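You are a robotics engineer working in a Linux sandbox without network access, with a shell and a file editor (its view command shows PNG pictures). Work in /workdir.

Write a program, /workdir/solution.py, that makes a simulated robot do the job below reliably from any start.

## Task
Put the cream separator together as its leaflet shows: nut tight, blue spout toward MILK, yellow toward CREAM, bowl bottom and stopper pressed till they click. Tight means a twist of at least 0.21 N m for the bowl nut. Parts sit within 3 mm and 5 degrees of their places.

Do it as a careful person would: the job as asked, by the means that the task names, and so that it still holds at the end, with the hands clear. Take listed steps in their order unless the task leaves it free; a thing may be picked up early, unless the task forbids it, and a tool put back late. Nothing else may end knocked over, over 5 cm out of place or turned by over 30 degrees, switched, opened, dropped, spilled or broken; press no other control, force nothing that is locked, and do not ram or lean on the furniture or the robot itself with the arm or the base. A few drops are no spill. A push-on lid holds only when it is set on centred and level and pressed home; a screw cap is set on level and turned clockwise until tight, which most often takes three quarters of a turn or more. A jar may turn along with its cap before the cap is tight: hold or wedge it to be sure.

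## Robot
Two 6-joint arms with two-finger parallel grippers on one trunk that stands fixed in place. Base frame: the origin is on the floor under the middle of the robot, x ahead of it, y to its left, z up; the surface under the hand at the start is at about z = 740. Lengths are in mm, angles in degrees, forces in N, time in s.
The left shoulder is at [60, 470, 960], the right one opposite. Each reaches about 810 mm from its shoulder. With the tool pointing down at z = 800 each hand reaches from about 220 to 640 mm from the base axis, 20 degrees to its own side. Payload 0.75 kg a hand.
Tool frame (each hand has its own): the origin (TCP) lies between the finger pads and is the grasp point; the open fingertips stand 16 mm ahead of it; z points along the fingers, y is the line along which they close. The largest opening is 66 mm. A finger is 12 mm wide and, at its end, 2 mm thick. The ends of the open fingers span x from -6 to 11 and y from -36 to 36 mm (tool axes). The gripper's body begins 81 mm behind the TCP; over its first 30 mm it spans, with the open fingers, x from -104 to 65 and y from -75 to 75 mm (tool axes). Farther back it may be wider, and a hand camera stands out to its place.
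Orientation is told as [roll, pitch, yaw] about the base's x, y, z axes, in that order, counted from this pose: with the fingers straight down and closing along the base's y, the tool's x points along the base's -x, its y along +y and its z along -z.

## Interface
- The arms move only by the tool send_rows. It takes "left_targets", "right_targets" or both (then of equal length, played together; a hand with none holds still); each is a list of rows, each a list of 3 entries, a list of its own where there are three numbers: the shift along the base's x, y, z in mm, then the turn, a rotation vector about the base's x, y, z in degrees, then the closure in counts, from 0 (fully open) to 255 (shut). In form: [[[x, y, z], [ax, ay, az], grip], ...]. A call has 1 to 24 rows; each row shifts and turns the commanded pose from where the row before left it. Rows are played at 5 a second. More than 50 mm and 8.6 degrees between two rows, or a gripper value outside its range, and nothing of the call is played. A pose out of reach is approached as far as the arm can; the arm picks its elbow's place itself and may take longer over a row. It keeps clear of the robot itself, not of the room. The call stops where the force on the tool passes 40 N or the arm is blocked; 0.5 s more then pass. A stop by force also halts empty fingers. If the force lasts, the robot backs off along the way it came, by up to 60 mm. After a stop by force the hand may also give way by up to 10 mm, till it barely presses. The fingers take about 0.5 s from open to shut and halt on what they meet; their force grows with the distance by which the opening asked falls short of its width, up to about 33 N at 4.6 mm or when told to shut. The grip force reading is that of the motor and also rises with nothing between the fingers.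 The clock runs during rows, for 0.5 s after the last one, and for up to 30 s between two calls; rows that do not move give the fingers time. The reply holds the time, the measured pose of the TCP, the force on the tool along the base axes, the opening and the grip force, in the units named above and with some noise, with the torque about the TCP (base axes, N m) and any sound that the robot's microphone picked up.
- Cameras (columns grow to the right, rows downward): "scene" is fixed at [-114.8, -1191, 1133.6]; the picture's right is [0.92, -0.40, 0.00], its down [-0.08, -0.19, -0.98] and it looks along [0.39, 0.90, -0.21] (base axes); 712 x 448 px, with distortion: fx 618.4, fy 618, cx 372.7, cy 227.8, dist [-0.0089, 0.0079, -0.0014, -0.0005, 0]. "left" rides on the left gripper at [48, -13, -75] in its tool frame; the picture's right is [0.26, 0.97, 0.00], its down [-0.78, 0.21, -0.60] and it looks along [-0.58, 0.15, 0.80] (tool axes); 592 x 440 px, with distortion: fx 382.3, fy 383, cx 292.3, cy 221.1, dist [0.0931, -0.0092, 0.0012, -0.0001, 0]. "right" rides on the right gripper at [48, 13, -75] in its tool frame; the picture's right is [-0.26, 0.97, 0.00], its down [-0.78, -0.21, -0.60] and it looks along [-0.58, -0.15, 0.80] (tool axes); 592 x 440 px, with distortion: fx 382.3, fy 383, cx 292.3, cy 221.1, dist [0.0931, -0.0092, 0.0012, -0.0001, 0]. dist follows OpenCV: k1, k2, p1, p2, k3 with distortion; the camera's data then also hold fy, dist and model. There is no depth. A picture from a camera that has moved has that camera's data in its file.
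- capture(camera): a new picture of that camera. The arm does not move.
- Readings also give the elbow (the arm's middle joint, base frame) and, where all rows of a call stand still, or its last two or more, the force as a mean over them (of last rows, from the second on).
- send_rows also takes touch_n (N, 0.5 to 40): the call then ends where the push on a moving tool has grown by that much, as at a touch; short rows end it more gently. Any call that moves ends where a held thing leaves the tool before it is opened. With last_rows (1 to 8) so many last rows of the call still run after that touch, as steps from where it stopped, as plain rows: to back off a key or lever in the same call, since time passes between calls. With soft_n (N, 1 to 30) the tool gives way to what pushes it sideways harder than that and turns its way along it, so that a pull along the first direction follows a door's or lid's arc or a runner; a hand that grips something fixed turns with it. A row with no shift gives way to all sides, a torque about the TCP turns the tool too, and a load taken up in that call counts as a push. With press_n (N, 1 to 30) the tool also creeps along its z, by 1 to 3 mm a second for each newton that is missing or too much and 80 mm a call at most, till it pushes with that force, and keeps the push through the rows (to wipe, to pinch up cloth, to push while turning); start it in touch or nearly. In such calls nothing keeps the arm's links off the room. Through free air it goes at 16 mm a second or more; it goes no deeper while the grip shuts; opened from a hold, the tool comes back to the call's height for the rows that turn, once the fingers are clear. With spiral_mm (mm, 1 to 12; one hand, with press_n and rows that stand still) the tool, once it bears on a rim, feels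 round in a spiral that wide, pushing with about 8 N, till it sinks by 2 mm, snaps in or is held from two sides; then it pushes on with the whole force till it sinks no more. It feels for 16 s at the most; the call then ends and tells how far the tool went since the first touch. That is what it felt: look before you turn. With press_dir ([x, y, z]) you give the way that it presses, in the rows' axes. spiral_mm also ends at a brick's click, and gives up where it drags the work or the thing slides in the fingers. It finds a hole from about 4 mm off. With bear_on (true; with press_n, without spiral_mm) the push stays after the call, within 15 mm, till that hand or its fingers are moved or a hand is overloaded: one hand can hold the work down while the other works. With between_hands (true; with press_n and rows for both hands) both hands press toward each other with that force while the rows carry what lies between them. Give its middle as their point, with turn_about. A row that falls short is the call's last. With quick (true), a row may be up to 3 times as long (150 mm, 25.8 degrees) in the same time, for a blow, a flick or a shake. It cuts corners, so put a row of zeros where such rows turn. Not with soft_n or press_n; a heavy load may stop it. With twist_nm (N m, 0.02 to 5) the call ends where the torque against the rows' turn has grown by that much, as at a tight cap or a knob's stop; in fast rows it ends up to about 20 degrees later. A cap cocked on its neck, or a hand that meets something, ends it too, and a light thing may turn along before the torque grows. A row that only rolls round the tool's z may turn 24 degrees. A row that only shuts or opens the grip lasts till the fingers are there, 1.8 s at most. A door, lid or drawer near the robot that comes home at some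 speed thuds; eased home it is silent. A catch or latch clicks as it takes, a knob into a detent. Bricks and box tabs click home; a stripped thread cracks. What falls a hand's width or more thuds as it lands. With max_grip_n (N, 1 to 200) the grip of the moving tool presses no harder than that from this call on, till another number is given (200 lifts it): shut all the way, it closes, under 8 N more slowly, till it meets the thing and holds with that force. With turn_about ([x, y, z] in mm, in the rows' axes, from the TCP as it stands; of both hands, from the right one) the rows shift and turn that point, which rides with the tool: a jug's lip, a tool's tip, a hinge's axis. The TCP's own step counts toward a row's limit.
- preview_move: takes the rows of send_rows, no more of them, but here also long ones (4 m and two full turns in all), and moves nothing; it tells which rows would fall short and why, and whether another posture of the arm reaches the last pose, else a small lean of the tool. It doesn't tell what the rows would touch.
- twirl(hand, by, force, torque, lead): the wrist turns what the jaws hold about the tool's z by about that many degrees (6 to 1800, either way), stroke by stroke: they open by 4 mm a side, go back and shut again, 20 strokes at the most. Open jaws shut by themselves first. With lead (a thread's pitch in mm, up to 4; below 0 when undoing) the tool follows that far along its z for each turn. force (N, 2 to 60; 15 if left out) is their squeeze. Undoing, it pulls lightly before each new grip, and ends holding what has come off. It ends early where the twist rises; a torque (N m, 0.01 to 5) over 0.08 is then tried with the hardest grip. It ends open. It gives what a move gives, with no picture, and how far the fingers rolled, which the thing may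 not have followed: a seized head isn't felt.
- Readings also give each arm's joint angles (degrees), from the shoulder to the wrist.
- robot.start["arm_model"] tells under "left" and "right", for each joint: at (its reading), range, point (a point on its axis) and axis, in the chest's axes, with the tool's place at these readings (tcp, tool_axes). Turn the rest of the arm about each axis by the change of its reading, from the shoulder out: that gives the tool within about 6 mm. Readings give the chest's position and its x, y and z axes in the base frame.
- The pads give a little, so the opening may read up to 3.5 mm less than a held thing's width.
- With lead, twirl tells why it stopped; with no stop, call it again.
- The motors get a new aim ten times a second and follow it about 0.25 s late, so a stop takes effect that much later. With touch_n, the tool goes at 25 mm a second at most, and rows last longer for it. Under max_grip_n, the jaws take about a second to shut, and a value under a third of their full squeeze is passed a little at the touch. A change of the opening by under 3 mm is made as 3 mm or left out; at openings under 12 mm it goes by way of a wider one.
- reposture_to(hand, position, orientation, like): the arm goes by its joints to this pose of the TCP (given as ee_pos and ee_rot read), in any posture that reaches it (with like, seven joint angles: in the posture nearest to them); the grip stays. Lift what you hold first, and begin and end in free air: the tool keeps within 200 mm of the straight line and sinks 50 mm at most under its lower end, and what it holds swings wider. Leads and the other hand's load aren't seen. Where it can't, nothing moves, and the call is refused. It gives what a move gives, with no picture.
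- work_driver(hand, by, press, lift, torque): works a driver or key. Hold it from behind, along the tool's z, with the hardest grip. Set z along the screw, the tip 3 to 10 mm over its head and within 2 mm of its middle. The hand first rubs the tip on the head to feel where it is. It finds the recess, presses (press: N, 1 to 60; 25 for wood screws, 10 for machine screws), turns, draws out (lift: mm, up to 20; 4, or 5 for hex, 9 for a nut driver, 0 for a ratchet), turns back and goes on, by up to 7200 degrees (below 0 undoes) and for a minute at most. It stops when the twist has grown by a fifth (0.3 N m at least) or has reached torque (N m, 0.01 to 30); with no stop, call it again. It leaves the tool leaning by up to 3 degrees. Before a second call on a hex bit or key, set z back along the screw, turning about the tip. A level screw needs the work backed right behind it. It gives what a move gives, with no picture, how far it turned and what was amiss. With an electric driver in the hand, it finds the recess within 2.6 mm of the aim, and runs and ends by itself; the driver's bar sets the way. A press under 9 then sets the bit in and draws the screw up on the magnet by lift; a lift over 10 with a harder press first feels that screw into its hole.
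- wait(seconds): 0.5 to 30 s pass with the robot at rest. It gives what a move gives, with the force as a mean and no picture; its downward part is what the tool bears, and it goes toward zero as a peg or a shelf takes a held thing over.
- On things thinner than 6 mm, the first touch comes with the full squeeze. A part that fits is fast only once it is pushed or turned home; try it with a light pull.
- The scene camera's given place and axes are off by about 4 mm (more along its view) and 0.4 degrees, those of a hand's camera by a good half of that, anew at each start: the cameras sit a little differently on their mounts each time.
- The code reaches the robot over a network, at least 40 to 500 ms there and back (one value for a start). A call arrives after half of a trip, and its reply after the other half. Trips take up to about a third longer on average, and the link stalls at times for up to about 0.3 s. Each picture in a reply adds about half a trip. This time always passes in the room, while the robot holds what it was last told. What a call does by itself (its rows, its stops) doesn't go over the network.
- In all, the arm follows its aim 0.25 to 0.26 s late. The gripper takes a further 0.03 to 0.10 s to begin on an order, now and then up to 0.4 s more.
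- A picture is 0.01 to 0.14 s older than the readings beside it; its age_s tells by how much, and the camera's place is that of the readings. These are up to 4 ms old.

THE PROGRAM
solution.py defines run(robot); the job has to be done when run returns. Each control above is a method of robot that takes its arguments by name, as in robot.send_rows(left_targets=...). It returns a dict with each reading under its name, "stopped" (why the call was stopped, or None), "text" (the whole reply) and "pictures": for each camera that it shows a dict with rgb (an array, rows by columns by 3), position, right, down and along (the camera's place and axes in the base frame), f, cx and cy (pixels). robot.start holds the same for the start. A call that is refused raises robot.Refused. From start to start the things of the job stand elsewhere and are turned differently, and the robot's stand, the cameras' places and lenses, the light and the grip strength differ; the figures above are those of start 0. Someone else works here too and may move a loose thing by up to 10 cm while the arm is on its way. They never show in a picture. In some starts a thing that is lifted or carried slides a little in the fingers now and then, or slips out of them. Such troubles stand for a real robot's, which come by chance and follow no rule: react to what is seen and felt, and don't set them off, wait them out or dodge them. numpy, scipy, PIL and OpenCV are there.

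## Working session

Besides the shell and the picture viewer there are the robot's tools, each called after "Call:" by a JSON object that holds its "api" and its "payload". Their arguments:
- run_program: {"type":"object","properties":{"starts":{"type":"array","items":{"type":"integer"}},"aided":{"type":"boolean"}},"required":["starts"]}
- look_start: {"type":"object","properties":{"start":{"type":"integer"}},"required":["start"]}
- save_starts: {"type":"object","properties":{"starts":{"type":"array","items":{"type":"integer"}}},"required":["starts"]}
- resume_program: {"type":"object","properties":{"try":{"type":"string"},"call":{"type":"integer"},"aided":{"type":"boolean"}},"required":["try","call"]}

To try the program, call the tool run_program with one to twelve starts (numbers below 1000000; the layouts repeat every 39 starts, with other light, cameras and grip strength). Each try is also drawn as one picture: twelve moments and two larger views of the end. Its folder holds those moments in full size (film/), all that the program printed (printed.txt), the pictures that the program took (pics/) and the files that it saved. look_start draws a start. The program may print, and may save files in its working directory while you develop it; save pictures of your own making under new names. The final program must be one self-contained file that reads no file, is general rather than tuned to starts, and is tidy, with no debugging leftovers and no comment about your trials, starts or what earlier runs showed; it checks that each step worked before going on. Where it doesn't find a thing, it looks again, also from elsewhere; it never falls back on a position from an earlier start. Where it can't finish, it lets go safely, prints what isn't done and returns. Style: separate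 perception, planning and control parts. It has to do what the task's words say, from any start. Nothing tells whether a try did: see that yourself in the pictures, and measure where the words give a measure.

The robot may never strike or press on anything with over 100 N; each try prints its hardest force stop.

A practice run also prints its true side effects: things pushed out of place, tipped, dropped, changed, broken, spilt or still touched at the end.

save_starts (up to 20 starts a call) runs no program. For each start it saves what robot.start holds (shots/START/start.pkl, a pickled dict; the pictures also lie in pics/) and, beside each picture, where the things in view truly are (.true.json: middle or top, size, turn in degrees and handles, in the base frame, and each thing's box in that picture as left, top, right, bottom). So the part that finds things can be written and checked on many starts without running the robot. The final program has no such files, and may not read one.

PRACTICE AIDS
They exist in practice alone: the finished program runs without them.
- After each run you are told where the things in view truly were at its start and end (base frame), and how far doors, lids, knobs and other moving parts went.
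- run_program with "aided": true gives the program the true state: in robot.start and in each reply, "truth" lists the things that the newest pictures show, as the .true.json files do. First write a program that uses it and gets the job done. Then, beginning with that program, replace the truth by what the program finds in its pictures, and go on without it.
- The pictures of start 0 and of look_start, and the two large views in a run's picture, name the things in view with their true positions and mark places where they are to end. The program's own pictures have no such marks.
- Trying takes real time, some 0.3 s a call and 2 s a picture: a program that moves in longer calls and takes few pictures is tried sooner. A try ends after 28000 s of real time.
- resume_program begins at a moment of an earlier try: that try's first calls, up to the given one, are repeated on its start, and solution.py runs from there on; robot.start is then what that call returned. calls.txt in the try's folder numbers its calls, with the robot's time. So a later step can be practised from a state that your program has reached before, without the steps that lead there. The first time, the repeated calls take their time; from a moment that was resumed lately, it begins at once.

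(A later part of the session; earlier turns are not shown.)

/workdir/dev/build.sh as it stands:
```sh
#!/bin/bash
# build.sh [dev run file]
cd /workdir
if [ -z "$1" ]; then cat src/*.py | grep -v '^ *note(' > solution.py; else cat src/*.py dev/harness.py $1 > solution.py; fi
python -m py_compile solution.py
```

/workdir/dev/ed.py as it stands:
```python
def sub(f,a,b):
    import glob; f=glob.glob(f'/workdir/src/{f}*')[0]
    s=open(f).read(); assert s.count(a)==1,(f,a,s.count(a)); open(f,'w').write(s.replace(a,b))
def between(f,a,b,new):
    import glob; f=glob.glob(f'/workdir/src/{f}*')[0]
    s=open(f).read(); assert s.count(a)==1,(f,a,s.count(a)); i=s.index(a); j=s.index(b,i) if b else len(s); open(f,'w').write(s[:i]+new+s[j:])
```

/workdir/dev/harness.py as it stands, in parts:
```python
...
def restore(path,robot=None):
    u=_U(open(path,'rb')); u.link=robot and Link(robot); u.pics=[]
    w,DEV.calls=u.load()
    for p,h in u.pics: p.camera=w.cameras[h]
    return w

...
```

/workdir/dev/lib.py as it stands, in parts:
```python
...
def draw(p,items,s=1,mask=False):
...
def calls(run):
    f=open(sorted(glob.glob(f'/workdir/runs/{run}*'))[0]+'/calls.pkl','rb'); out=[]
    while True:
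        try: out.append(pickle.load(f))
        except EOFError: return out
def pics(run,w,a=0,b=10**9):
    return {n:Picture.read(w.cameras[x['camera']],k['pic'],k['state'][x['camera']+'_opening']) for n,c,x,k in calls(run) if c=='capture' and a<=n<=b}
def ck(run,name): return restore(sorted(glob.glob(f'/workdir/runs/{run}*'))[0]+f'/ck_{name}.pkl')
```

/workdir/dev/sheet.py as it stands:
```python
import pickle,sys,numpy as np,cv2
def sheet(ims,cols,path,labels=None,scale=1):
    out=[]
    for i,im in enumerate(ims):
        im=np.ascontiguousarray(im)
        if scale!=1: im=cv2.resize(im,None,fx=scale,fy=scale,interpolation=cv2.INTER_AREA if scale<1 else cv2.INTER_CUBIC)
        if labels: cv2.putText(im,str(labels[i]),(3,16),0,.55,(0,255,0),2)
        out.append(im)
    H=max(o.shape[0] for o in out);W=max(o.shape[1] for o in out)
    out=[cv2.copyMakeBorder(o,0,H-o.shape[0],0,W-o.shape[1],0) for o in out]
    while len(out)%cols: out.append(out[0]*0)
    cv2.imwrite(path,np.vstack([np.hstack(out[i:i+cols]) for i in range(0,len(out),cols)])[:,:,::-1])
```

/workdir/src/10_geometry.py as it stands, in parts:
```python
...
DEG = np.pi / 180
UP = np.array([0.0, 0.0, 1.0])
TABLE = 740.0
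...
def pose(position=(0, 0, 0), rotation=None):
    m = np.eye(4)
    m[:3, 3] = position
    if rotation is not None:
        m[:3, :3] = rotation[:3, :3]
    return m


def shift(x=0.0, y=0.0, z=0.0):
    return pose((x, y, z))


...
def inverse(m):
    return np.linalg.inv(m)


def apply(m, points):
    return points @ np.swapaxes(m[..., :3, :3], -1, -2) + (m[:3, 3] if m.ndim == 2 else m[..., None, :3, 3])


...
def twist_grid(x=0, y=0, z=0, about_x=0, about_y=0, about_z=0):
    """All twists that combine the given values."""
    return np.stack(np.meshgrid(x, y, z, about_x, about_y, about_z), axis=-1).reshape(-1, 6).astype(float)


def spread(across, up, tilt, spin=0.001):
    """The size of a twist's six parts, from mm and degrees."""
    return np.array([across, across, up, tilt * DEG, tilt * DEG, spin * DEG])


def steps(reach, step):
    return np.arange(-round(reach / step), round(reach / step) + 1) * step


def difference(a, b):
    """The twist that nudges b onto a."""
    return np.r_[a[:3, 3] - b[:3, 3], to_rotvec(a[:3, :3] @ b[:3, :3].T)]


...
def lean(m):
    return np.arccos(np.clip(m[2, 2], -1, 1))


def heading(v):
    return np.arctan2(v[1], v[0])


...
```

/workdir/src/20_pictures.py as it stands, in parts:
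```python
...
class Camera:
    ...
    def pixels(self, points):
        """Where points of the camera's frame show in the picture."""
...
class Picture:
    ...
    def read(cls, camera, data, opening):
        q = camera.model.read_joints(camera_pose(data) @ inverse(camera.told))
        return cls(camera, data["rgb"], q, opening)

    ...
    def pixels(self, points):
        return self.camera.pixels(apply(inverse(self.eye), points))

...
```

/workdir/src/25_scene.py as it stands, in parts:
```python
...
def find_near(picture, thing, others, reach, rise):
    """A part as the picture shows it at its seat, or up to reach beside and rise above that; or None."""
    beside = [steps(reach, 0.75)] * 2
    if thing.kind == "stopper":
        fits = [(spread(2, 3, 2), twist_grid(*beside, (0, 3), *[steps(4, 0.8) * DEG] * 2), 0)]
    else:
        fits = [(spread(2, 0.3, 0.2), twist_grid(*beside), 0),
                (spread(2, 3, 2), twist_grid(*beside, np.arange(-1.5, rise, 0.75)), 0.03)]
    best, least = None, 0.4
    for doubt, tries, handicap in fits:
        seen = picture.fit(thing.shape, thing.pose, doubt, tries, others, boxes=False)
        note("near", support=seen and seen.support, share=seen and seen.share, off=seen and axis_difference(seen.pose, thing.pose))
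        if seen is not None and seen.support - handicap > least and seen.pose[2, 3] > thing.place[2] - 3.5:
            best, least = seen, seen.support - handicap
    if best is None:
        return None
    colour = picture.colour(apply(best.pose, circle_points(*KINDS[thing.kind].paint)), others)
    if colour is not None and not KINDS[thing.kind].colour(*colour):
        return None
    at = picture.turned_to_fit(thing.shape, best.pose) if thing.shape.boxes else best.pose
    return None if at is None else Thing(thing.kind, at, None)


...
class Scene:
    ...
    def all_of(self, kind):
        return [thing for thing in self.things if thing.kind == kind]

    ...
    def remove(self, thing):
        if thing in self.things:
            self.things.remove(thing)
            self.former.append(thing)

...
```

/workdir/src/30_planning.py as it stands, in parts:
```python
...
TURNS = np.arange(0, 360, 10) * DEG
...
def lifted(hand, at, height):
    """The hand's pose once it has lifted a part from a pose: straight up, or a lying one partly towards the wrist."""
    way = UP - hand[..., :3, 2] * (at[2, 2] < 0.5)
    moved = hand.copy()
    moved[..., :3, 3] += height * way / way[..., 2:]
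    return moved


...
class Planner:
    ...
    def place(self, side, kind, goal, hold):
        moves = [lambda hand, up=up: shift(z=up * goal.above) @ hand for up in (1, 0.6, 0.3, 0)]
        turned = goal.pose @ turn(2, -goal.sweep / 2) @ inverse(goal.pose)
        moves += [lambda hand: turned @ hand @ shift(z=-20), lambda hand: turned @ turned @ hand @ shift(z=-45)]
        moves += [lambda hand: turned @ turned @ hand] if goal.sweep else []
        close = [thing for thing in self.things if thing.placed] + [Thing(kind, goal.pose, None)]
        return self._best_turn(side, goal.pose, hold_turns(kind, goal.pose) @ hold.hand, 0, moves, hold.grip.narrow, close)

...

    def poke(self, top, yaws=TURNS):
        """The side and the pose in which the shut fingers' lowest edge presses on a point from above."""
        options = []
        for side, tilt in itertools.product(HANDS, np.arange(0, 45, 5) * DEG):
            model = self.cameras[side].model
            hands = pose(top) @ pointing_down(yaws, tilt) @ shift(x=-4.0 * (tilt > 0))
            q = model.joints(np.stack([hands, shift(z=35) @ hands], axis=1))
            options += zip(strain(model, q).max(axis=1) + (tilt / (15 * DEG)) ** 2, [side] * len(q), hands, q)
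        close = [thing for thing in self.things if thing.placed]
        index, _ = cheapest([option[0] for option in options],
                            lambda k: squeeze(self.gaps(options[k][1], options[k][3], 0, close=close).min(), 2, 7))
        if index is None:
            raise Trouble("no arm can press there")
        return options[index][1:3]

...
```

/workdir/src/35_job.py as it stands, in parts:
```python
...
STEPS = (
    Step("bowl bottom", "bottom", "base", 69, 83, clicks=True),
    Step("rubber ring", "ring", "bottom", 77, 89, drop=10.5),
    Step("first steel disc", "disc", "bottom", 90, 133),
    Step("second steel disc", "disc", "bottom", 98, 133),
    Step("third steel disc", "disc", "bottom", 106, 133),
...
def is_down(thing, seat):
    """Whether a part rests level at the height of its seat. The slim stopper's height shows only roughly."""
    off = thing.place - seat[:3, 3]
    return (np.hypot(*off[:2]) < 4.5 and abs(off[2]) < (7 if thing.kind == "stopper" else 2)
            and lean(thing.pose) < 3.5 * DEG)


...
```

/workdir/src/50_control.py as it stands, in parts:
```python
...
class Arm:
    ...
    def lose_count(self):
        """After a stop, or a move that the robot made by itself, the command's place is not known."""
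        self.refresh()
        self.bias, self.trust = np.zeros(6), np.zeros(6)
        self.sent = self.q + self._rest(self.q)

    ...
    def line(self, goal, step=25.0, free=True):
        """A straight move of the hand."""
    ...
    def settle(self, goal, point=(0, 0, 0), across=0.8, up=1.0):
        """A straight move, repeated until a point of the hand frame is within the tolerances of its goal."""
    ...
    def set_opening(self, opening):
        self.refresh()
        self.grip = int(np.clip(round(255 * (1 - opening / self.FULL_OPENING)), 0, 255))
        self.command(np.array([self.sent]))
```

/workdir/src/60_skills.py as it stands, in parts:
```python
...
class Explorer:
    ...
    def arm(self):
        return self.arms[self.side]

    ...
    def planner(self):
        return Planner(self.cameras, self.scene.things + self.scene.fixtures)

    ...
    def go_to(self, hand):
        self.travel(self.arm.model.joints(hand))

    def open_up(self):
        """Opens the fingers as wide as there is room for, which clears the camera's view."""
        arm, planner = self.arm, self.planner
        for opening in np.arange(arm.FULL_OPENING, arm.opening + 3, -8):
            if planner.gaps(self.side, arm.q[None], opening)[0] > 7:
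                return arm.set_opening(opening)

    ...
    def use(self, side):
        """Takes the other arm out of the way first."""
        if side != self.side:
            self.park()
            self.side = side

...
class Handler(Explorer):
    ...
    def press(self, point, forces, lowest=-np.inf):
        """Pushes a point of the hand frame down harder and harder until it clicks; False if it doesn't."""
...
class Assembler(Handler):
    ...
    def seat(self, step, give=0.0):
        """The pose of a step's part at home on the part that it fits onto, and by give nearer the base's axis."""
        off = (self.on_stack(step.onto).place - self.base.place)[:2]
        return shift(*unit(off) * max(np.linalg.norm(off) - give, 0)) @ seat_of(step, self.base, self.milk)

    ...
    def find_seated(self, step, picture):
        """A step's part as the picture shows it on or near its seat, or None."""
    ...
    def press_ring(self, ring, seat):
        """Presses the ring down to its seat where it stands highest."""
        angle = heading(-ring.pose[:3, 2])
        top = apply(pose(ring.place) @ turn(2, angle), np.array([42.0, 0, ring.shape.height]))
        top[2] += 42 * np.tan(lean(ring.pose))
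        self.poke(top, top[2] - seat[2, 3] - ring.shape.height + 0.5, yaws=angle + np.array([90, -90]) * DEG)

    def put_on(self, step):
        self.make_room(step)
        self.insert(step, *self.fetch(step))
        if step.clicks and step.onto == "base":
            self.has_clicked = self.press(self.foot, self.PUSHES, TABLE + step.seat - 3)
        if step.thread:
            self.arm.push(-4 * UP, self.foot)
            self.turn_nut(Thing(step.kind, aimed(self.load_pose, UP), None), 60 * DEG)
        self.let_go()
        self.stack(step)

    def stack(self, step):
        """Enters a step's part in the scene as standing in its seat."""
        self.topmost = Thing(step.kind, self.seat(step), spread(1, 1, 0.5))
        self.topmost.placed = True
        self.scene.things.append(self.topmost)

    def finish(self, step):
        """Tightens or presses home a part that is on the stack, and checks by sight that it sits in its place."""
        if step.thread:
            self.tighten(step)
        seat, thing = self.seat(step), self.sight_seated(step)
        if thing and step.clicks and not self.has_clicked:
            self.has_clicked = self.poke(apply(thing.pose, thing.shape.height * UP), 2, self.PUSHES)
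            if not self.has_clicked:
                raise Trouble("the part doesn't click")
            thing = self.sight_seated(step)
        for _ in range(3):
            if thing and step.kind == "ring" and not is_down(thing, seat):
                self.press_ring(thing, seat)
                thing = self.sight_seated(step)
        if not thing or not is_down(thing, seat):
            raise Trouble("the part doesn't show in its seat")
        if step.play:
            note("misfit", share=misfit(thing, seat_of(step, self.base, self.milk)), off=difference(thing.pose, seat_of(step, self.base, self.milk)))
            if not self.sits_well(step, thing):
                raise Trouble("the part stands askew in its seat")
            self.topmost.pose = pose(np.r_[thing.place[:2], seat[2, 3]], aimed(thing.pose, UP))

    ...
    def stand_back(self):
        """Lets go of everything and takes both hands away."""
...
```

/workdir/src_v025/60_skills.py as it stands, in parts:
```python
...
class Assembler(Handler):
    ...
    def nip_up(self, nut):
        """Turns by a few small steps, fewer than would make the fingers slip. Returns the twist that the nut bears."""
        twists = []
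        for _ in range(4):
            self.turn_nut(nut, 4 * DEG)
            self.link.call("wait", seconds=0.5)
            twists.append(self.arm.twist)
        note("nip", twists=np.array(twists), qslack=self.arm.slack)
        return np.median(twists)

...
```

```bash
cd /workdir; export OMP_NUM_THREADS=1; python - <<'E'
exec(open('dev/ed.py').read())
between('60','''    def poke(self''','''    def put_on''','''    def reach_down(self, point, yaws=TURNS):
        """Brings the shut fingers down to just above a point. Returns the hand's pose at that point."""
        side, hand = self.planner.poke(point, yaws)
        self.use(side)
        self.arm.set_opening(0)
        self.go_to(shift(z=35) @ hand)
        self.arm.line(shift(z=12) @ hand)
        self.arm.settle(shift(z=4) @ hand)
        return hand

    def withdraw(self, hand):
        for z in (10, 35):
            self.arm.line(shift(z=z) @ hand, free=z > 10)
        self.open_up()

    def press_home(self, thing):
        """Presses on the top of a part on the stack with the shut fingers. Returns whether that clicked."""
        top = apply(thing.pose, thing.shape.height * UP)
        hand = self.reach_down(top)
        self.link.heard.clear()
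        self.arm.line(shift(z=-2) @ hand, step=4, free=False)
        note("poked", z=self.arm.pose[2, 3] - TABLE, miss=difference(self.arm.pose, hand), f=self.arm.force)
        clicked = self.link.clicked or self.press(apply(inverse(hand), top), self.PUSHES, top[2] - 8)
        self.withdraw(hand)
        return clicked

    def nudge_ring(self, ring, seat):
        """Pushes the low side of a ring that hangs on the boss inwards, so that its high side slips off that."""
        low = heading(ring.pose[:3, 2])
        inwards = -np.array([np.cos(low), np.sin(low), 0])
        foot = max(ring.place[2] - ring.shape.radius * np.sin(lean(ring.pose)), seat[2, 3])
        way = 10 + max((seat[:3, 3] - ring.place) @ inwards, 0)
        beside = np.r_[seat[:2, 3], foot] - (ring.shape.radius + 2 + way) * inwards
        hand = self.reach_down(beside, low + np.array([90, -90]) * DEG)
        self.arm.settle(hand)
        for inside in (way - 5, way, 0):
            self.arm.line(pose(inside * inwards) @ hand, step=4, free=False)
            note("nudge", miss=difference(self.arm.pose, pose(inside * inwards) @ hand), low=low / DEG, f=self.arm.force)
        self.withdraw(hand)

''')
sub('60','self.poke(apply(thing.pose, thing.shape.height * UP), 2, self.PUSHES)','self.press_home(thing)')
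sub('60','''        for _ in range(3):
            if thing and step.kind == "ring" and not is_down(thing, seat):
                self.press_ring(thing, seat)''','''        for _ in range(4):
            if thing and step.kind == "ring" and not is_down(thing, seat):
                self.nudge_ring(thing, seat)''')
sub('25','''                (spread(2, 3, 2), twist_grid(*beside, np.arange(-1.5, rise, 0.75)), 0.03)]
''','''                (spread(2, 3, 2), twist_grid(*beside, np.arange(-1.5, rise, 0.75)), 0.03)]
    if thing.kind == "ring":
        fits.append((spread(2, 2, 3), twist_grid(*[steps(6, 1)] * 2, (3, 5, 7), *[steps(9, 3) * DEG] * 2), 0.03))
''')
E
cat > dev/t44.py <<'E'
from lib import *
os.environ['NOTE']='1'
def note(what,draw=None,**k):
    if what=='near': print('   ',what,k['support'] and round(k['support'],2),k['share'] and round(k['share'],2),k['off'] is not None and k['off']/[1,1,1,DEG,DEG,DEG])
ims=[]
for run,cs in (('026_start88',(142,145)),('025_start1',(115,118)),('025_start22',(94,96))):
    w=ck(run,'step1'); step=STEPS[1]
    for n,p in pics(run,w,cs[0],cs[1]).items():
        print(run,n); t0=time.time()
        f=w.find_seated(step,p); print('     ',time.time()-t0)
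        c=p.pixels(w.seat(step)[:3,3]); im=draw(p,[(f.shape,f.pose)] if f else [],2)
        u,v=int(2*(592-c[0])),int(2*(440-c[1])); im=np.pad(im,((300,300),(300,300),(0,0)))
        ims.append(im[v+300-220:v+300+220,u+300-220:u+300+220,::-1])
cv2.imwrite('/workdir/pics/a.png',np.vstack([np.hstack(ims[0::2]),np.hstack(ims[1::2])]))
E
cd dev; python t44.py
```

```text
026_start88 142
near {'support': 0.43971821336665995, 'share': np.float64(0.4597315436241611), 'off': array([ 1.  , -0.73, -0.04, -0.  , -0.  ,  0.  ])}
near {'support': 0.5219355720668649, 'share': np.float64(0.4526143790849673), 'off': array([ 0.9 ,  0.9 ,  5.28,  0.03,  0.03, -0.  ])}
near {'support': 0.6606661088882668, 'share': np.float64(0.44136807817589574), 'off': array([-0.2 , -0.86,  5.74,  0.12, -0.03,  0.  ])}
seated {'off': array([-0.2 , -0.86,  5.74,  0.12, -0.03,  0.  ])}
      0.5848557949066162
026_start88 145
near {'support': 0.33708995986036033, 'share': np.float64(1.0), 'off': array([ 1.71, -1.46,  0.13,  0.01,  0.  , -0.  ])}
near {'support': 0.5244044580132674, 'share': np.float64(1.0), 'off': array([-0.33, -0.87,  7.19,  0.03, -0.01,  0.  ])}
near {'support': 0.6728669295385638, 'share': np.float64(1.0), 'off': array([-0.36, -0.39,  5.21,  0.11, -0.  ,  0.  ])}
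seated {'off': array([-0.36, -0.39,  5.21,  0.11, -0.  ,  0.  ])}
      0.6034729480743408
025_start1 115
near {'support': 0.2466586311046573, 'share': np.float64(0.47435897435897434), 'off': array([ 2.53, -1.6 ,  0.35, -0.  , -0.  ,  0.  ])}
near {'support': 0.5237076104463703, 'share': np.float64(0.4700460829493088), 'off': array([ 0.58, -0.92,  6.98, -0.  , -0.02,  0.  ])}
near {'support': 0.6773134681594016, 'share': np.float64(0.46635367762128327), 'off': array([ 1.18, -0.68,  3.58,  0.05, -0.09,  0.  ])}
seated {'off': array([ 1.18, -0.68,  3.58,  0.05, -0.09, -0.  ])}
      0.5902361869812012
025_start1 118
near {'support': 0.3546150167754857, 'share': np.float64(1.0), 'off': array([-0.21, -0.09,  0.23,  0.  , -0.  ,  0.  ])}
near {'support': 0.505863643928951, 'share': np.float64(1.0), 'off': array([-0.01,  0.21,  4.94,  0.04, -0.06,  0.  ])}
near {'support': 0.6095297657502393, 'share': np.float64(1.0), 'off': array([-0.16, -0.13,  4.64,  0.07, -0.07,  0.  ])}
seated {'off': array([-0.16, -0.13,  4.64,  0.07, -0.07,  0.  ])}
      0.47673726081848145
025_start22 94
near {'support': 0.40809877580287157, 'share': np.float64(0.4288), 'off': array([ 1.52,  1.85,  0.24,  0.  , -0.  ,  0.  ])}
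near {'support': 0.6837986649034811, 'share': np.float64(0.3932411674347158), 'off': array([-1.08,  0.29,  6.74,  0.02, -0.03,  0.  ])}
near {'support': 0.6738789262516294, 'share': np.float64(0.40717628705148207), 'off': array([-0.56,  0.25,  4.17, -0.01, -0.09,  0.  ])}
seated {'off': array([-1.08,  0.29,  6.74,  0.02, -0.03,  0.  ])}
      0.575772762298584
025_start22 96
near {'support': 0.4028796910515571, 'share': np.float64(1.0), 'off': array([-0.66, -0.02,  0.24,  0.  , -0.  ,  0.  ])}
near {'support': 0.6661106014165735, 'share': np.float64(1.0), 'off': array([-0.6 ,  0.07,  4.7 , -0.03, -0.1 ,  0.  ])}
near {'support': 0.6683899684614542, 'share': np.float64(1.0), 'off': array([-0.52,  0.04,  4.52, -0.03, -0.1 ,  0.  ])}
seated {'off': array([-0.52,  0.04,  4.52, -0.03, -0.1 , -0.  ])}
      0.47336649894714355
```

View /workdir/pics/a.png

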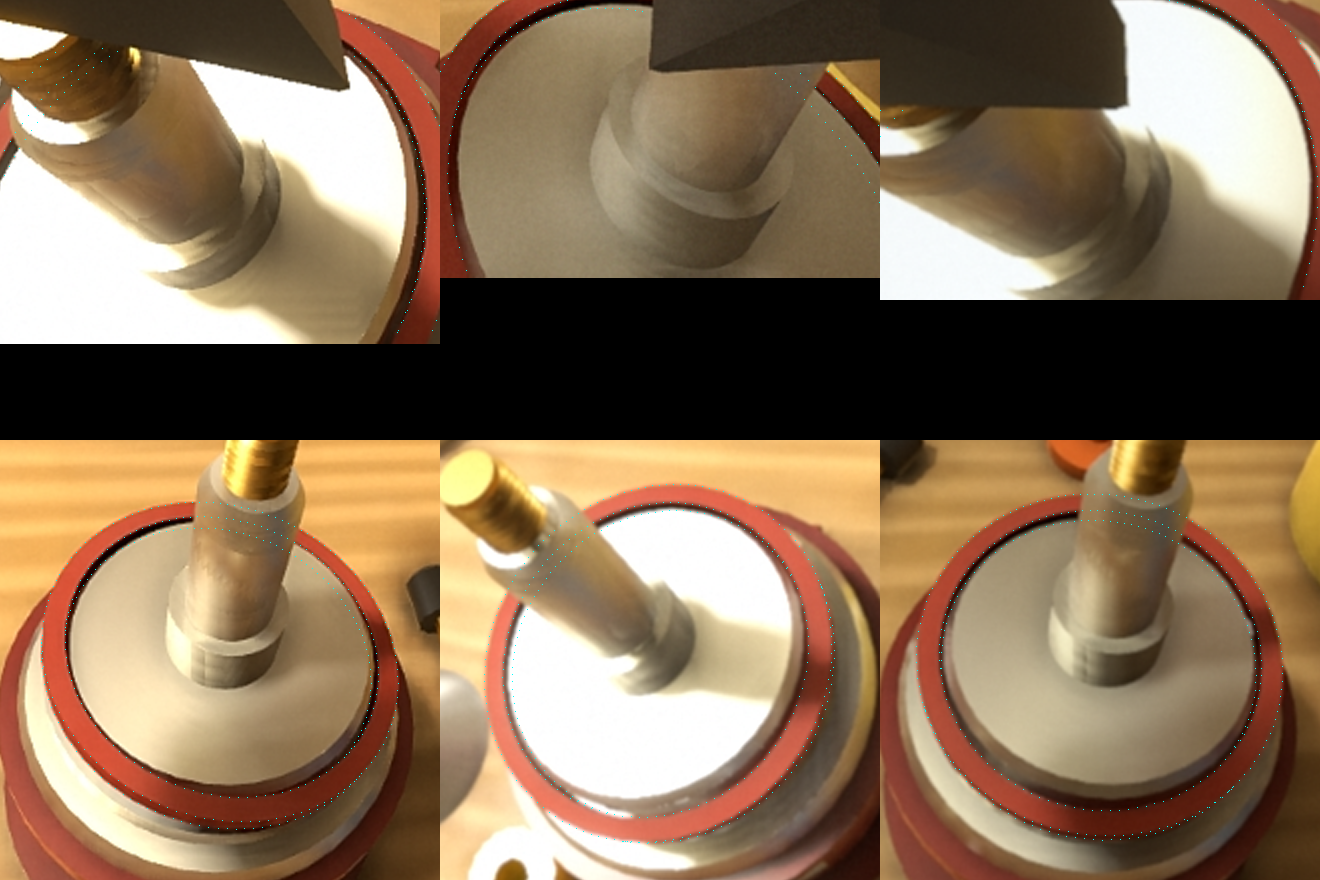

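```bash
cd /workdir; export OMP_NUM_THREADS=1; cat > dev/e14.py <<'E'


def run(robot):
    import glob
    key=tuple(np.round(robot.start['time_s'],1) for _ in (0,))
    run=open('/workdir/dev/which.txt').read().split()[0]
    w=restore(f'/workdir/runs/{run}/ck_step1.pkl',robot)
    for a in w.arms.values():
        a.lose_count(); a.grip=int(round(255*(1-a.opening/66)))
    w.side=open('/workdir/dev/which.txt').read().split()[1]
    w.scene.remove(w.scene.all_of('ring')[0])
    step=STEPS[1]
    w.stack(step)
    try: w.finish(step)
    except Trouble as t: print(t)
    w.stand_back()
    print(open('notes.txt').read())
E
dev/build.sh dev/e14.py; echo 026_start88 right > dev/which.txt; sed -n '140,146p' runs/026_start88/calls.txt | cut -c1-150;  sed -n '113,119p' runs/025_start1/calls.txt | cut -c1-150;  sed -n '92,97p' runs/025_start22/calls.txt | cut -c1-150
```

```text
140 210.7 s send_rows
141 211.7 s send_rows
142 211.9 s capture
143 215.3 s send_rows
144 216.4 s send_rows
145 216.6 s capture
146 218.2 s send_rows
113 212.0 s send_rows
114 213.5 s send_rows
115 213.9 s capture
116 219.2 s send_rows
117 223.4 s send_rows
118 223.8 s capture
119 228.3 s send_rows
92 148.5 s send_rows
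93 149.7 s send_rows
94 149.9 s capture
95 152.8 s send_rows
96 152.9 s capture
97 154.4 s send_rows
```

Call:
{"api": "resume_program", "payload": {"try": "026_start88", "call": 142}}

```text
start 88: the program ran to its end; ended at 268 s after 40 calls; force stops 0; side effects: none; picture: runs/027_start88/film.png
truly, at the start (base frame, mm): rubber ring middle [303.0, 154.0, 751.0], turned -100.0 degrees; steel disc middle [425.0, 7.0, 751.0], turned 20.0 degrees; steel disc middle [530.0, 33.0, 751.0], turned -14.0 degrees; steel disc middle [278.0, 295.0, 751.0], turned 88.0 degrees; brass top disc middle [413.0, 252.0, 751.0], turned 88.0 degrees; bowl hood middle [539.0, 167.0, 772.0], turned 167.0 degrees; blue milk spout middle [309.0, -274.0, 772.0], turned 101.0 degrees; yellow cream spout middle [496.0, -294.0, 766.0], turned 5.0 degrees; float chamber middle [384.0, -456.0, 759.0], turned 108.0 degrees; orange float middle [556.0, -60.0, 752.0], turned -101.0 degrees; milk can middle [617.0, -451.0, 779.0], turned -12.0 degrees; bowl bottom middle [283.0, 34.0, 786.0], turned 175.0 degrees; bowl nut middle [341.0, -151.0, 747.0], turned 106.0 degrees; can stopper middle [438.0, -200.0, 750.0], turned 83.0 degrees; ring rest middle [303.0, 154.0, 744.0], turned -100.0 degrees; stopper holder middle [260.0, -100.0, 751.0], turned -90.0 degrees
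truly, at the end (base frame, mm): rubber ring middle [420.0, -100.0, 820.0], turned -127.0 degrees; steel disc middle [425.0, 7.0, 751.0], turned 20.0 degrees; steel disc middle [530.0, 33.0, 751.0], turned -14.0 degrees; steel disc middle [278.0, 295.0, 751.0], turned 88.0 degrees; brass top disc middle [413.0, 252.0, 751.0], turned 88.0 degrees; bowl hood middle [539.0, 167.0, 772.0], turned 167.0 degrees; blue milk spout middle [309.0, -274.0, 772.0], turned 101.0 degrees; yellow cream spout middle [478.0, -343.0, 766.0], turned 5.0 degrees; float chamber middle [384.0, -456.0, 759.0], turned 108.0 degrees; milk can middle [617.0, -451.0, 779.0], turned -12.0 degrees; bowl bottom middle [420.0, -100.0, 855.0], turned 155.0 degrees; bowl nut middle [341.0, -151.0, 747.0], turned 106.0 degrees
[85] near support=0.69 share=0.28 off=[ 1.2  -0.91 -0.08 -0.02 -0.09  0.  ]
[85] near support=0.78 share=0.36 off=[-0.16 -1.1   5.9   5.71 -1.44  0.  ]
[85] near support=0.80 share=0.36 off=[-0.17 -1.1   5.68  6.63 -2.1   0.  ]
[85] seated off=[-0.17 -1.1   5.68  6.65 -2.11 -0.01]
[88] near support=0.54 share=0.59 off=[ 0.36 -1.49 -0.17  0.01  0.07 -0.  ]
[88] near support=0.57 share=0.80 off=[-0.24 -1.05  7.14  1.97 -0.05  0.  ]
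[88] near support=0.81 share=0.79 off=[-0.17 -0.63  5.28  6.53 -0.15  0.  ]
[88] seated off=[-0.17 -0.63  5.28  6.55 -0.16  0.01]
[97] nudge miss=[-0.29 -1.5   1.27 -0.19  0.17 -0.49] low=-91.36 f=[-3.  -2.2  0.3]
[98] nudge miss=[-1.98 -0.39 -0.04 -0.1   0.06  0.01] low=-91.36 f=[-3.  -2.6  0.1]
[99] nudge miss=[-1.74  0.85 -0.62 -0.18  0.28 -0.38] low=-91.36 f=[ 4.4  3.  -1.5]
[103] near support=0.76 share=0.21 off=[ 0.18 -0.74 -0.02  0.04 -0.03  0.  ]
[103] near support=0.83 share=0.19 off=[ 0.49 -0.58  0.68  2.49 -0.61  0.  ]
[103] near support=0.86 share=0.20 off=[ 0.16 -0.51  4.45  7.28  0.87 -0.  ]
[103] seated off=[ 0.16 -0.51  4.45  7.31  0.85  0.32]
[106] near support=0.49 share=0.53 off=[ 1.03 -1.36  0.4  -0.07 -0.    0.  ]
[106] near support=0.65 share=0.77 off=[ 0.04 -0.4   5.32  3.92  1.31 -0.  ]
[106] near support=0.84 share=0.72 off=[ 0.07 -0.13  4.65  5.79  0.94 -0.  ]
[106] seated off=[ 0.07 -0.13  4.65  5.8   0.95 -0.05]
[106] gone kind=yellow s=0.06 share=0.96
[106] gone kind=float s=0.17 share=1.00
[113] nudge miss=[-0.43 -2.63 -1.44 -0.38  0.49  0.07] low=-80.74 f=[-2.7 -3.1 -0.6]
[114] nudge miss=[-0.93 -1.03 -0.07 -0.26  0.19 -0.03] low=-80.74 f=[-2.5 -2.7  0.3]
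[115] nudge miss=[-1.56  0.32 -1.59  0.18 -0.05 -0.32] low=-80.74 f=[ 3.6  4.2 -1.1]
[119] near support=0.70 share=0.19 off=[ 0.27 -0.08 -0.01 -0.    0.01  0.  ]
[119] near support=0.69 share=0.17 off=[ 0.38 -0.06 -0.21  0.06 -0.04  0.  ]
[119] near support=0.75 share=0.14 off=[ 0.43  0.21  3.02  5.27  0.83 -0.  ]
[119] seated off=[ 0.43  0.21  3.02  5.28  0.83 -0.04]
[122] near support=0.79 share=0.63 off=[-0.23  0.02  0.27 -0.03  0.01  0.  ]
[122] near support=0.79 share=0.63 off=[-0.28  0.12  0.49  0.06  0.14 -0.  ]
[122] near support=0.41 share=0.63 off=[ 0.2  -0.52  1.33 -5.79 -0.93  0.  ]
[122] seated off=[-0.23  0.02  0.27 -0.03  0.01  0.  ]
```

```bash
cd /workdir; export OMP_NUM_THREADS=1; python - <<'E'
exec(open('dev/ed.py').read())
sub('60','''        way = 10 + max((seat[:3, 3] - ring.place) @ inwards, 0)
        beside = np.r_[seat[:2, 3], foot] - (ring.shape.radius + 2 + way) * inwards
''','''        way = 11 + max((seat[:3, 3] - ring.place) @ inwards, 0)
        beside = np.r_[seat[:2, 3], foot + 1.5] - (ring.shape.radius - 0.5 + way) * inwards
''')
E
dev/build.sh dev/e14.py
```

```text
(no output)
```

Call:
{"api": "resume_program", "payload": {"try": "026_start88", "call": 142}}

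```text
start 88: the program ran to its end; ended at 248 s after 26 calls; force stops 0; side effects: none; picture: runs/028_start88/film.png
truly, at the start (base frame, mm): rubber ring middle [303.0, 154.0, 751.0], turned -100.0 degrees; steel disc middle [425.0, 7.0, 751.0], turned 20.0 degrees; steel disc middle [530.0, 33.0, 751.0], turned -14.0 degrees; steel disc middle [278.0, 295.0, 751.0], turned 88.0 degrees; brass top disc middle [413.0, 252.0, 751.0], turned 88.0 degrees; bowl hood middle [539.0, 167.0, 772.0], turned 167.0 degrees; blue milk spout middle [309.0, -274.0, 772.0], turned 101.0 degrees; yellow cream spout middle [496.0, -294.0, 766.0], turned 5.0 degrees; float chamber middle [384.0, -456.0, 759.0], turned 108.0 degrees; orange float middle [556.0, -60.0, 752.0], turned -101.0 degrees; milk can middle [617.0, -451.0, 779.0], turned -12.0 degrees; bowl bottom middle [283.0, 34.0, 786.0], turned 175.0 degrees; bowl nut middle [341.0, -151.0, 747.0], turned 106.0 degrees; can stopper middle [438.0, -200.0, 750.0], turned 83.0 degrees; ring rest middle [303.0, 154.0, 744.0], turned -100.0 degrees; stopper holder middle [260.0, -100.0, 751.0], turned -90.0 degrees
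truly, at the end (base frame, mm): rubber ring middle [420.0, -100.0, 820.0], turned -127.0 degrees; steel disc middle [425.0, 7.0, 751.0], turned 20.0 degrees; steel disc middle [530.0, 33.0, 751.0], turned -14.0 degrees; steel disc middle [278.0, 295.0, 751.0], turned 88.0 degrees; brass top disc middle [413.0, 252.0, 751.0], turned 88.0 degrees; bowl hood middle [539.0, 167.0, 772.0], turned 167.0 degrees; blue milk spout middle [309.0, -274.0, 772.0], turned 101.0 degrees; yellow cream spout middle [478.0, -343.0, 766.0], turned 5.0 degrees; float chamber middle [384.0, -456.0, 759.0], turned 108.0 degrees; milk can middle [617.0, -451.0, 779.0], turned -12.0 degrees; bowl bottom middle [420.0, -100.0, 855.0], turned 155.0 degrees; bowl nut middle [341.0, -151.0, 747.0], turned 106.0 degrees
[85] near support=0.70 share=0.27 off=[ 0.8  -0.89 -0.09 -0.01 -0.06  0.  ]
[85] near support=0.64 share=0.36 off=[ 0.65  0.83  5.1   2.02  0.23 -0.  ]
[85] near support=0.80 share=0.36 off=[-0.33 -0.99  5.55  6.72 -2.13  0.  ]
[85] seated off=[-0.33 -0.99  5.55  6.74 -2.13 -0.01]
[88] near support=0.45 share=0.57 off=[ 0.66 -1.46 -0.11  0.    0.07 -0.  ]
[88] near support=0.56 share=0.80 off=[-0.24 -0.88  7.07  1.82 -0.07  0.  ]
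[88] near support=0.82 share=0.76 off=[-0.16 -0.49  5.16  6.36 -0.3   0.  ]
[88] seated off=[-0.16 -0.49  5.16  6.37 -0.3  -0.15]
[99] nudge miss=[ 0.53 -0.33  0.34  0.09  0.03 -0.01] low=-92.73 f=[-2.4 -2.2  0.6]
[100] nudge miss=[-0.1  -0.67  0.03  0.27 -0.1  -0.11] low=-92.73 f=[-3.1 -3.4  0.7]
[101] nudge miss=[ 0.42 -0.2  -0.15 -0.14 -0.24 -0.01] low=-92.73 f=[ 3.   2.3 -0.2]
[105] near support=0.68 share=0.16 off=[ 0.27  0.6   0.03  0.02 -0.01  0.  ]
[105] near support=0.74 share=0.17 off=[-0.3   0.71  3.53  1.55  2.67 -0.  ]
[105] near support=0.78 share=0.17 off=[-1.04  0.86  8.02  5.92  3.76 -0.  ]
[105] seated off=[-1.04  0.86  8.02  5.93  3.78 -0.2 ]
[108] near support=0.84 share=0.63 off=[-0.36  0.67  0.21 -0.03  0.09  0.  ]
[108] near support=0.84 share=0.64 off=[-0.41  0.77  0.43  0.04  0.33 -0.  ]
[108] near support=0.50 share=0.73 off=[-0.16  0.21  2.45 -7.3   0.09  0.  ]
[108] seated off=[-0.36  0.67  0.21 -0.03  0.09 -0.  ]
[108] gone kind=yellow s=0.07 share=0.96
[108] gone kind=float s=0.18 share=1.00
```

```bash
cd /workdir; export OMP_NUM_THREADS=1; python - <<'E'
exec(open('dev/ed.py').read())
sub('25','''    if best is None:
        return None
    colour''','''    if best is None or (thing.kind == "ring" and best.share < 0.45):
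        return None
    colour''')
E
dev/build.sh dev/e14.py; cd dev; python - <<'E'
from lib import *
for r,n in (('025_start1',115),('025_start22',94)):
    print(r,[x for k,c,x,_ in calls(r) if k==n])
E
cd ..; echo 025_start22 right > dev/which.txt
```

```text
025_start1 [{'camera': 'left'}]
025_start22 [{'camera': 'right'}]
```

Call:
{"api": "resume_program", "payload": {"try": "025_start22", "call": 94}}

```text
start 22: the program crashed; ended at 150 s after 1 calls; force stops 0; side effects: sep bottom is still touched; picture: runs/029_start22/film.png
truly, at the start (base frame, mm): rubber ring middle [282.0, 116.0, 751.0], turned -94.0 degrees; steel disc middle [402.0, 24.0, 751.0], turned -115.0 degrees; steel disc middle [398.0, 163.0, 751.0], turned -37.0 degrees; steel disc middle [353.0, 286.0, 751.0], turned 162.0 degrees; brass top disc middle [515.0, 282.0, 751.0], turned -54.0 degrees; bowl hood middle [694.0, 235.0, 772.0], turned -42.0 degrees; blue milk spout middle [296.0, -264.0, 772.0], turned 90.0 degrees; yellow cream spout middle [510.0, -284.0, 766.0], turned -83.0 degrees; float chamber middle [320.0, -422.0, 759.0], turned -87.0 degrees; orange float middle [564.0, -130.0, 752.0], turned 66.0 degrees; milk can middle [489.0, -462.0, 779.0], turned 78.0 degrees; bowl bottom middle [524.0, 72.0, 786.0], turned 86.0 degrees; bowl nut middle [293.0, -29.0, 747.0], turned -174.0 degrees; can stopper middle [533.0, -25.0, 750.0], turned 50.0 degrees; ring rest middle [282.0, 116.0, 744.0], turned -94.0 degrees; stopper holder middle [260.0, -100.0, 751.0], turned -90.0 degrees
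truly, at the end (base frame, mm): rubber ring middle [419.0, -100.0, 824.0], turned -41.0 degrees; steel disc middle [402.0, 24.0, 751.0], turned -115.0 degrees; steel disc middle [398.0, 163.0, 751.0], turned -37.0 degrees; steel disc middle [353.0, 286.0, 751.0], turned 162.0 degrees; brass top disc middle [515.0, 282.0, 751.0], turned -54.0 degrees; bowl hood middle [694.0, 235.0, 772.0], turned -42.0 degrees; blue milk spout middle [296.0, -264.0, 772.0], turned 90.0 degrees; yellow cream spout middle [510.0, -284.0, 766.0], turned -83.0 degrees; float chamber middle [320.0, -422.0, 759.0], turned -87.0 degrees; orange float middle [564.0, -130.0, 752.0], turned 66.0 degrees; milk can middle [489.0, -462.0, 779.0], turned 78.0 degrees; bowl bottom middle [420.0, -100.0, 855.0], turned 66.0 degrees; bowl nut middle [293.0, -29.0, 747.0], turned -174.0 degrees; can stopper middle [533.0, -25.0, 750.0], turned 50.0 degrees; stopper holder middle [260.0, -100.0, 751.0], turned -90.0 degrees; separator leaflet middle [711.0, -78.0, 873.0], turned -92.0 degrees
Traceback (most recent call last):
  File "solution.py", line 2477, in run
    try: w.finish(step)
         ~~~~~~~~^^^^^^
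  File "solution.py", line 2305, in finish
    seat, thing = self.seat(step), self.sight_seated(step)
                                   ~~~~~~~~~~~~~~~~~^^^^^^
  File "solution.py", line 2167, in sight_seated
    self.scene.update(picture)
    ~~~~~~~~~~~~~~~~~^^^^^^^^^
  File "solution.py", line 985, in update
    self._note_view(picture)
    ~~~~~~~~~~~~~~~^^^^^^^^^
  File "solution.py", line 953, in _note_view
    thing.orient(picture, [other for other in self.things if other is not thing
    ~~~~~~~~~~~~^^^^^^^^^^^^^^^^^^^^^^^^^^^^^^^^^^^^^^^^^^^^^^^^^^^^^^^^^^^^^^^
  File "solution.py", line 717, in orient
    self.votes += np.maximum(picture.turn_scores(self.shape, pose(self.place), ALL_ROUND, others), 0) ** 2
ValueError: operands could not be broadcast together with shapes (480,) (1440,) (480,)
```

```bash
cd /workdir; echo 025_start1 left > dev/which.txt
```

```text
(no output)
```

Call:
{"api": "resume_program", "payload": {"try": "025_start1", "call": 115}}

```text
start 1: the program crashed; ended at 225 s after 4 calls; force stops 0; side effects: none; picture: runs/030_start1/film.png
truly, at the start (base frame, mm): rubber ring middle [291.0, 261.0, 751.0], turned -113.0 degrees; steel disc middle [389.0, 78.0, 751.0], turned -94.0 degrees; steel disc middle [441.0, 229.0, 751.0], turned -64.0 degrees; steel disc middle [450.0, 368.0, 751.0], turned -52.0 degrees; brass top disc middle [563.0, 320.0, 751.0], turned -23.0 degrees; bowl hood middle [554.0, 161.0, 772.0], turned -99.0 degrees; blue milk spout middle [288.0, -218.0, 772.0], turned 87.0 degrees; yellow cream spout middle [474.0, -184.0, 766.0], turned -88.0 degrees; float chamber middle [307.0, -399.0, 759.0], turned 69.0 degrees; orange float middle [581.0, -224.0, 752.0], turned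 -99.0 degrees; milk can middle [624.0, -383.0, 779.0], turned 136.0 degrees; bowl bottom middle [280.0, 82.0, 786.0], turned -90.0 degrees; bowl nut middle [358.0, 9.0, 747.0], turned 97.0 degrees; can stopper middle [564.0, -46.0, 751.0], turned -63.0 degrees; stopper holder middle [260.0, -50.0, 751.0], turned -90.0 degrees; ring rest middle [291.0, 261.0, 744.0], turned -113.0 degrees
truly, at the end (base frame, mm): rubber ring middle [419.0, -51.0, 824.0], turned -30.0 degrees; steel disc middle [389.0, 78.0, 751.0], turned -94.0 degrees; steel disc middle [441.0, 229.0, 751.0], turned -64.0 degrees; steel disc middle [450.0, 368.0, 751.0], turned -52.0 degrees; brass top disc middle [563.0, 320.0, 751.0], turned -23.0 degrees; bowl hood middle [554.0, 161.0, 772.0], turned -99.0 degrees; blue milk spout middle [288.0, -218.0, 772.0], turned 87.0 degrees; yellow cream spout middle [474.0, -184.0, 766.0], turned -88.0 degrees; float chamber middle [307.0, -399.0, 759.0], turned 69.0 degrees; orange float middle [581.0, -224.0, 752.0], turned -99.0 degrees; milk can middle [624.0, -383.0, 779.0], turned 136.0 degrees; bowl bottom middle [420.0, -50.0, 855.0], turned -109.0 degrees; bowl nut middle [358.0, 9.0, 747.0], turned 97.0 degrees; can stopper middle [381.0, -306.0, 751.0], turned 57.0 degrees; stopper holder middle [260.0, -50.0, 751.0], turned -90.0 degrees; separator leaflet middle [724.0, -50.0, 873.0], turned -90.0 degrees
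Traceback (most recent call last):
  File "solution.py", line 2477, in run
    try: w.finish(step)
         ~~~~~~~~^^^^^^
  File "solution.py", line 2305, in finish
    seat, thing = self.seat(step), self.sight_seated(step)
                                   ~~~~~~~~~~~~~~~~~^^^^^^
  File "solution.py", line 2167, in sight_seated
    self.scene.update(picture)
    ~~~~~~~~~~~~~~~~~^^^^^^^^^
  File "solution.py", line 985, in update
    self._note_view(picture)
    ~~~~~~~~~~~~~~~^^^^^^^^^
  File "solution.py", line 953, in _note_view
    thing.orient(picture, [other for other in self.things if other is not thing
    ~~~~~~~~~~~~^^^^^^^^^^^^^^^^^^^^^^^^^^^^^^^^^^^^^^^^^^^^^^^^^^^^^^^^^^^^^^^
  File "solution.py", line 717, in orient
    self.votes += np.maximum(picture.turn_scores(self.shape, pose(self.place), ALL_ROUND, others), 0) ** 2
ValueError: operands could not be broadcast together with shapes (480,) (1440,) (480,)
```

```bash
cd /workdir; sed -i "s/^    step=STEPS\[1\]/    step=STEPS[1]\n    for t in w.scene.things: t.votes=np.zeros(len(ALL_ROUND))/" dev/e14.py; sed -i "s/print(open('notes.txt').read())/print(''.join(l for l in open('notes.txt') if 'near' not in l))/" dev/e14.py; dev/build.sh dev/e14.py
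```

```text
(no output)
```

Call:
{"api": "resume_program", "payload": {"try": "025_start1", "call": 115}}

```text
start 1: the program ran to its end; ended at 271 s after 27 calls; force stops 0; side effects: none; picture: runs/031_start1/film.png
truly, at the start (base frame, mm): rubber ring middle [291.0, 261.0, 751.0], turned -113.0 degrees; steel disc middle [389.0, 78.0, 751.0], turned -94.0 degrees; steel disc middle [441.0, 229.0, 751.0], turned -64.0 degrees; steel disc middle [450.0, 368.0, 751.0], turned -52.0 degrees; brass top disc middle [563.0, 320.0, 751.0], turned -23.0 degrees; bowl hood middle [554.0, 161.0, 772.0], turned -99.0 degrees; blue milk spout middle [288.0, -218.0, 772.0], turned 87.0 degrees; yellow cream spout middle [474.0, -184.0, 766.0], turned -88.0 degrees; float chamber middle [307.0, -399.0, 759.0], turned 69.0 degrees; orange float middle [581.0, -224.0, 752.0], turned -99.0 degrees; milk can middle [624.0, -383.0, 779.0], turned 136.0 degrees; bowl bottom middle [280.0, 82.0, 786.0], turned -90.0 degrees; bowl nut middle [358.0, 9.0, 747.0], turned 97.0 degrees; can stopper middle [564.0, -46.0, 751.0], turned -63.0 degrees; stopper holder middle [260.0, -50.0, 751.0], turned -90.0 degrees; ring rest middle [291.0, 261.0, 744.0], turned -113.0 degrees
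truly, at the end (base frame, mm): rubber ring middle [421.0, -50.0, 820.0], turned -30.0 degrees; steel disc middle [389.0, 78.0, 751.0], turned -94.0 degrees; steel disc middle [441.0, 229.0, 751.0], turned -64.0 degrees; steel disc middle [450.0, 368.0, 751.0], turned -52.0 degrees; brass top disc middle [563.0, 320.0, 751.0], turned -23.0 degrees; bowl hood middle [554.0, 161.0, 772.0], turned -99.0 degrees; blue milk spout middle [288.0, -218.0, 772.0], turned 87.0 degrees; yellow cream spout middle [474.0, -184.0, 766.0], turned -88.0 degrees; float chamber middle [307.0, -399.0, 759.0], turned 69.0 degrees; orange float middle [581.0, -224.0, 752.0], turned -99.0 degrees; milk can middle [624.0, -383.0, 779.0], turned 136.0 degrees; bowl bottom middle [420.0, -50.0, 855.0], turned -109.0 degrees; bowl nut middle [358.0, 9.0, 747.0], turned 97.0 degrees; can stopper middle [381.0, -306.0, 751.0], turned 57.0 degrees; ring rest middle [291.0, 261.0, 744.0], turned -113.0 degrees
[88] seated off=None
[91] seated off=[-0.1  -0.22  4.87  3.75 -4.16  0.12]
[93] seated off=[-0.25 -0.33  4.5   3.71 -4.76  0.03]
[102] nudge miss=[ 0.37  1.43  1.85  0.49 -0.26 -0.23] low=-142.04 f=[-4.2 -3.7  0.5]
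[103] nudge miss=[-3.38 -1.47  1.81 -0.5   0.25 -0.09] low=-142.04 f=[-9.1 -9.6  7.2]
[104] nudge miss=[ 1.21  1.1   0.95  0.   -0.16  0.21] low=-142.04 f=[ 3.5  3.8 -0.2]
[108] seated off=None
[112] seated off=[ 1.13  0.05 -0.11 -0.01  0.03  0.  ]
```

```bash
cd /workdir; echo 025_start22 right > dev/which.txt
```

```text
(no output)
```

Call:
{"api": "resume_program", "payload": {"try": "025_start22", "call": 94}}

```text
start 22: the program ran to its end; ended at 196 s after 31 calls; force stops 0; side effects: none; picture: runs/032_start22/film.png
truly, at the start (base frame, mm): rubber ring middle [282.0, 116.0, 751.0], turned -94.0 degrees; steel disc middle [402.0, 24.0, 751.0], turned -115.0 degrees; steel disc middle [398.0, 163.0, 751.0], turned -37.0 degrees; steel disc middle [353.0, 286.0, 751.0], turned 162.0 degrees; brass top disc middle [515.0, 282.0, 751.0], turned -54.0 degrees; bowl hood middle [694.0, 235.0, 772.0], turned -42.0 degrees; blue milk spout middle [296.0, -264.0, 772.0], turned 90.0 degrees; yellow cream spout middle [510.0, -284.0, 766.0], turned -83.0 degrees; float chamber middle [320.0, -422.0, 759.0], turned -87.0 degrees; orange float middle [564.0, -130.0, 752.0], turned 66.0 degrees; milk can middle [489.0, -462.0, 779.0], turned 78.0 degrees; bowl bottom middle [524.0, 72.0, 786.0], turned 86.0 degrees; bowl nut middle [293.0, -29.0, 747.0], turned -174.0 degrees; can stopper middle [533.0, -25.0, 750.0], turned 50.0 degrees; ring rest middle [282.0, 116.0, 744.0], turned -94.0 degrees; stopper holder middle [260.0, -100.0, 751.0], turned -90.0 degrees
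truly, at the end (base frame, mm): rubber ring middle [421.0, -100.0, 820.0], turned -41.0 degrees; steel disc middle [402.0, 24.0, 751.0], turned -115.0 degrees; steel disc middle [398.0, 163.0, 751.0], turned -37.0 degrees; steel disc middle [353.0, 286.0, 751.0], turned 162.0 degrees; brass top disc middle [515.0, 282.0, 751.0], turned -54.0 degrees; bowl hood middle [694.0, 235.0, 772.0], turned -42.0 degrees; blue milk spout middle [296.0, -264.0, 772.0], turned 90.0 degrees; yellow cream spout middle [510.0, -284.0, 766.0], turned -83.0 degrees; float chamber middle [320.0, -422.0, 759.0], turned -87.0 degrees; milk can middle [489.0, -462.0, 779.0], turned 78.0 degrees; bowl bottom middle [420.0, -100.0, 855.0], turned 66.0 degrees; bowl nut middle [293.0, -29.0, 747.0], turned -174.0 degrees; can stopper middle [533.0, -25.0, 750.0], turned 50.0 degrees
[61] seated off=None
[63] seated off=[-0.9   0.3   5.12 -1.55 -5.62 -0.03]
[65] seated off=[-1.19  0.7   5.27 -1.34 -6.25 -0.09]
[80] nudge miss=[-0.89 -4.01 -0.97 -0.24  0.39 -0.53] low=167.82 f=[-3.  -3.   0.9]
[81] nudge miss=[-2.17 -3.9  -2.29 -0.45  0.62  0.05] low=167.82 f=[-3.7 -3.6  1. ]
[82] nudge miss=[ 0.36 -4.05 -3.48 -0.22  0.5   0.19] low=167.82 f=[ 3.3  3.8 -1.2]
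[86] seated off=None
[89] seated off=[ 0.72  0.24  0.14  0.09  0.01 -0.  ]
```

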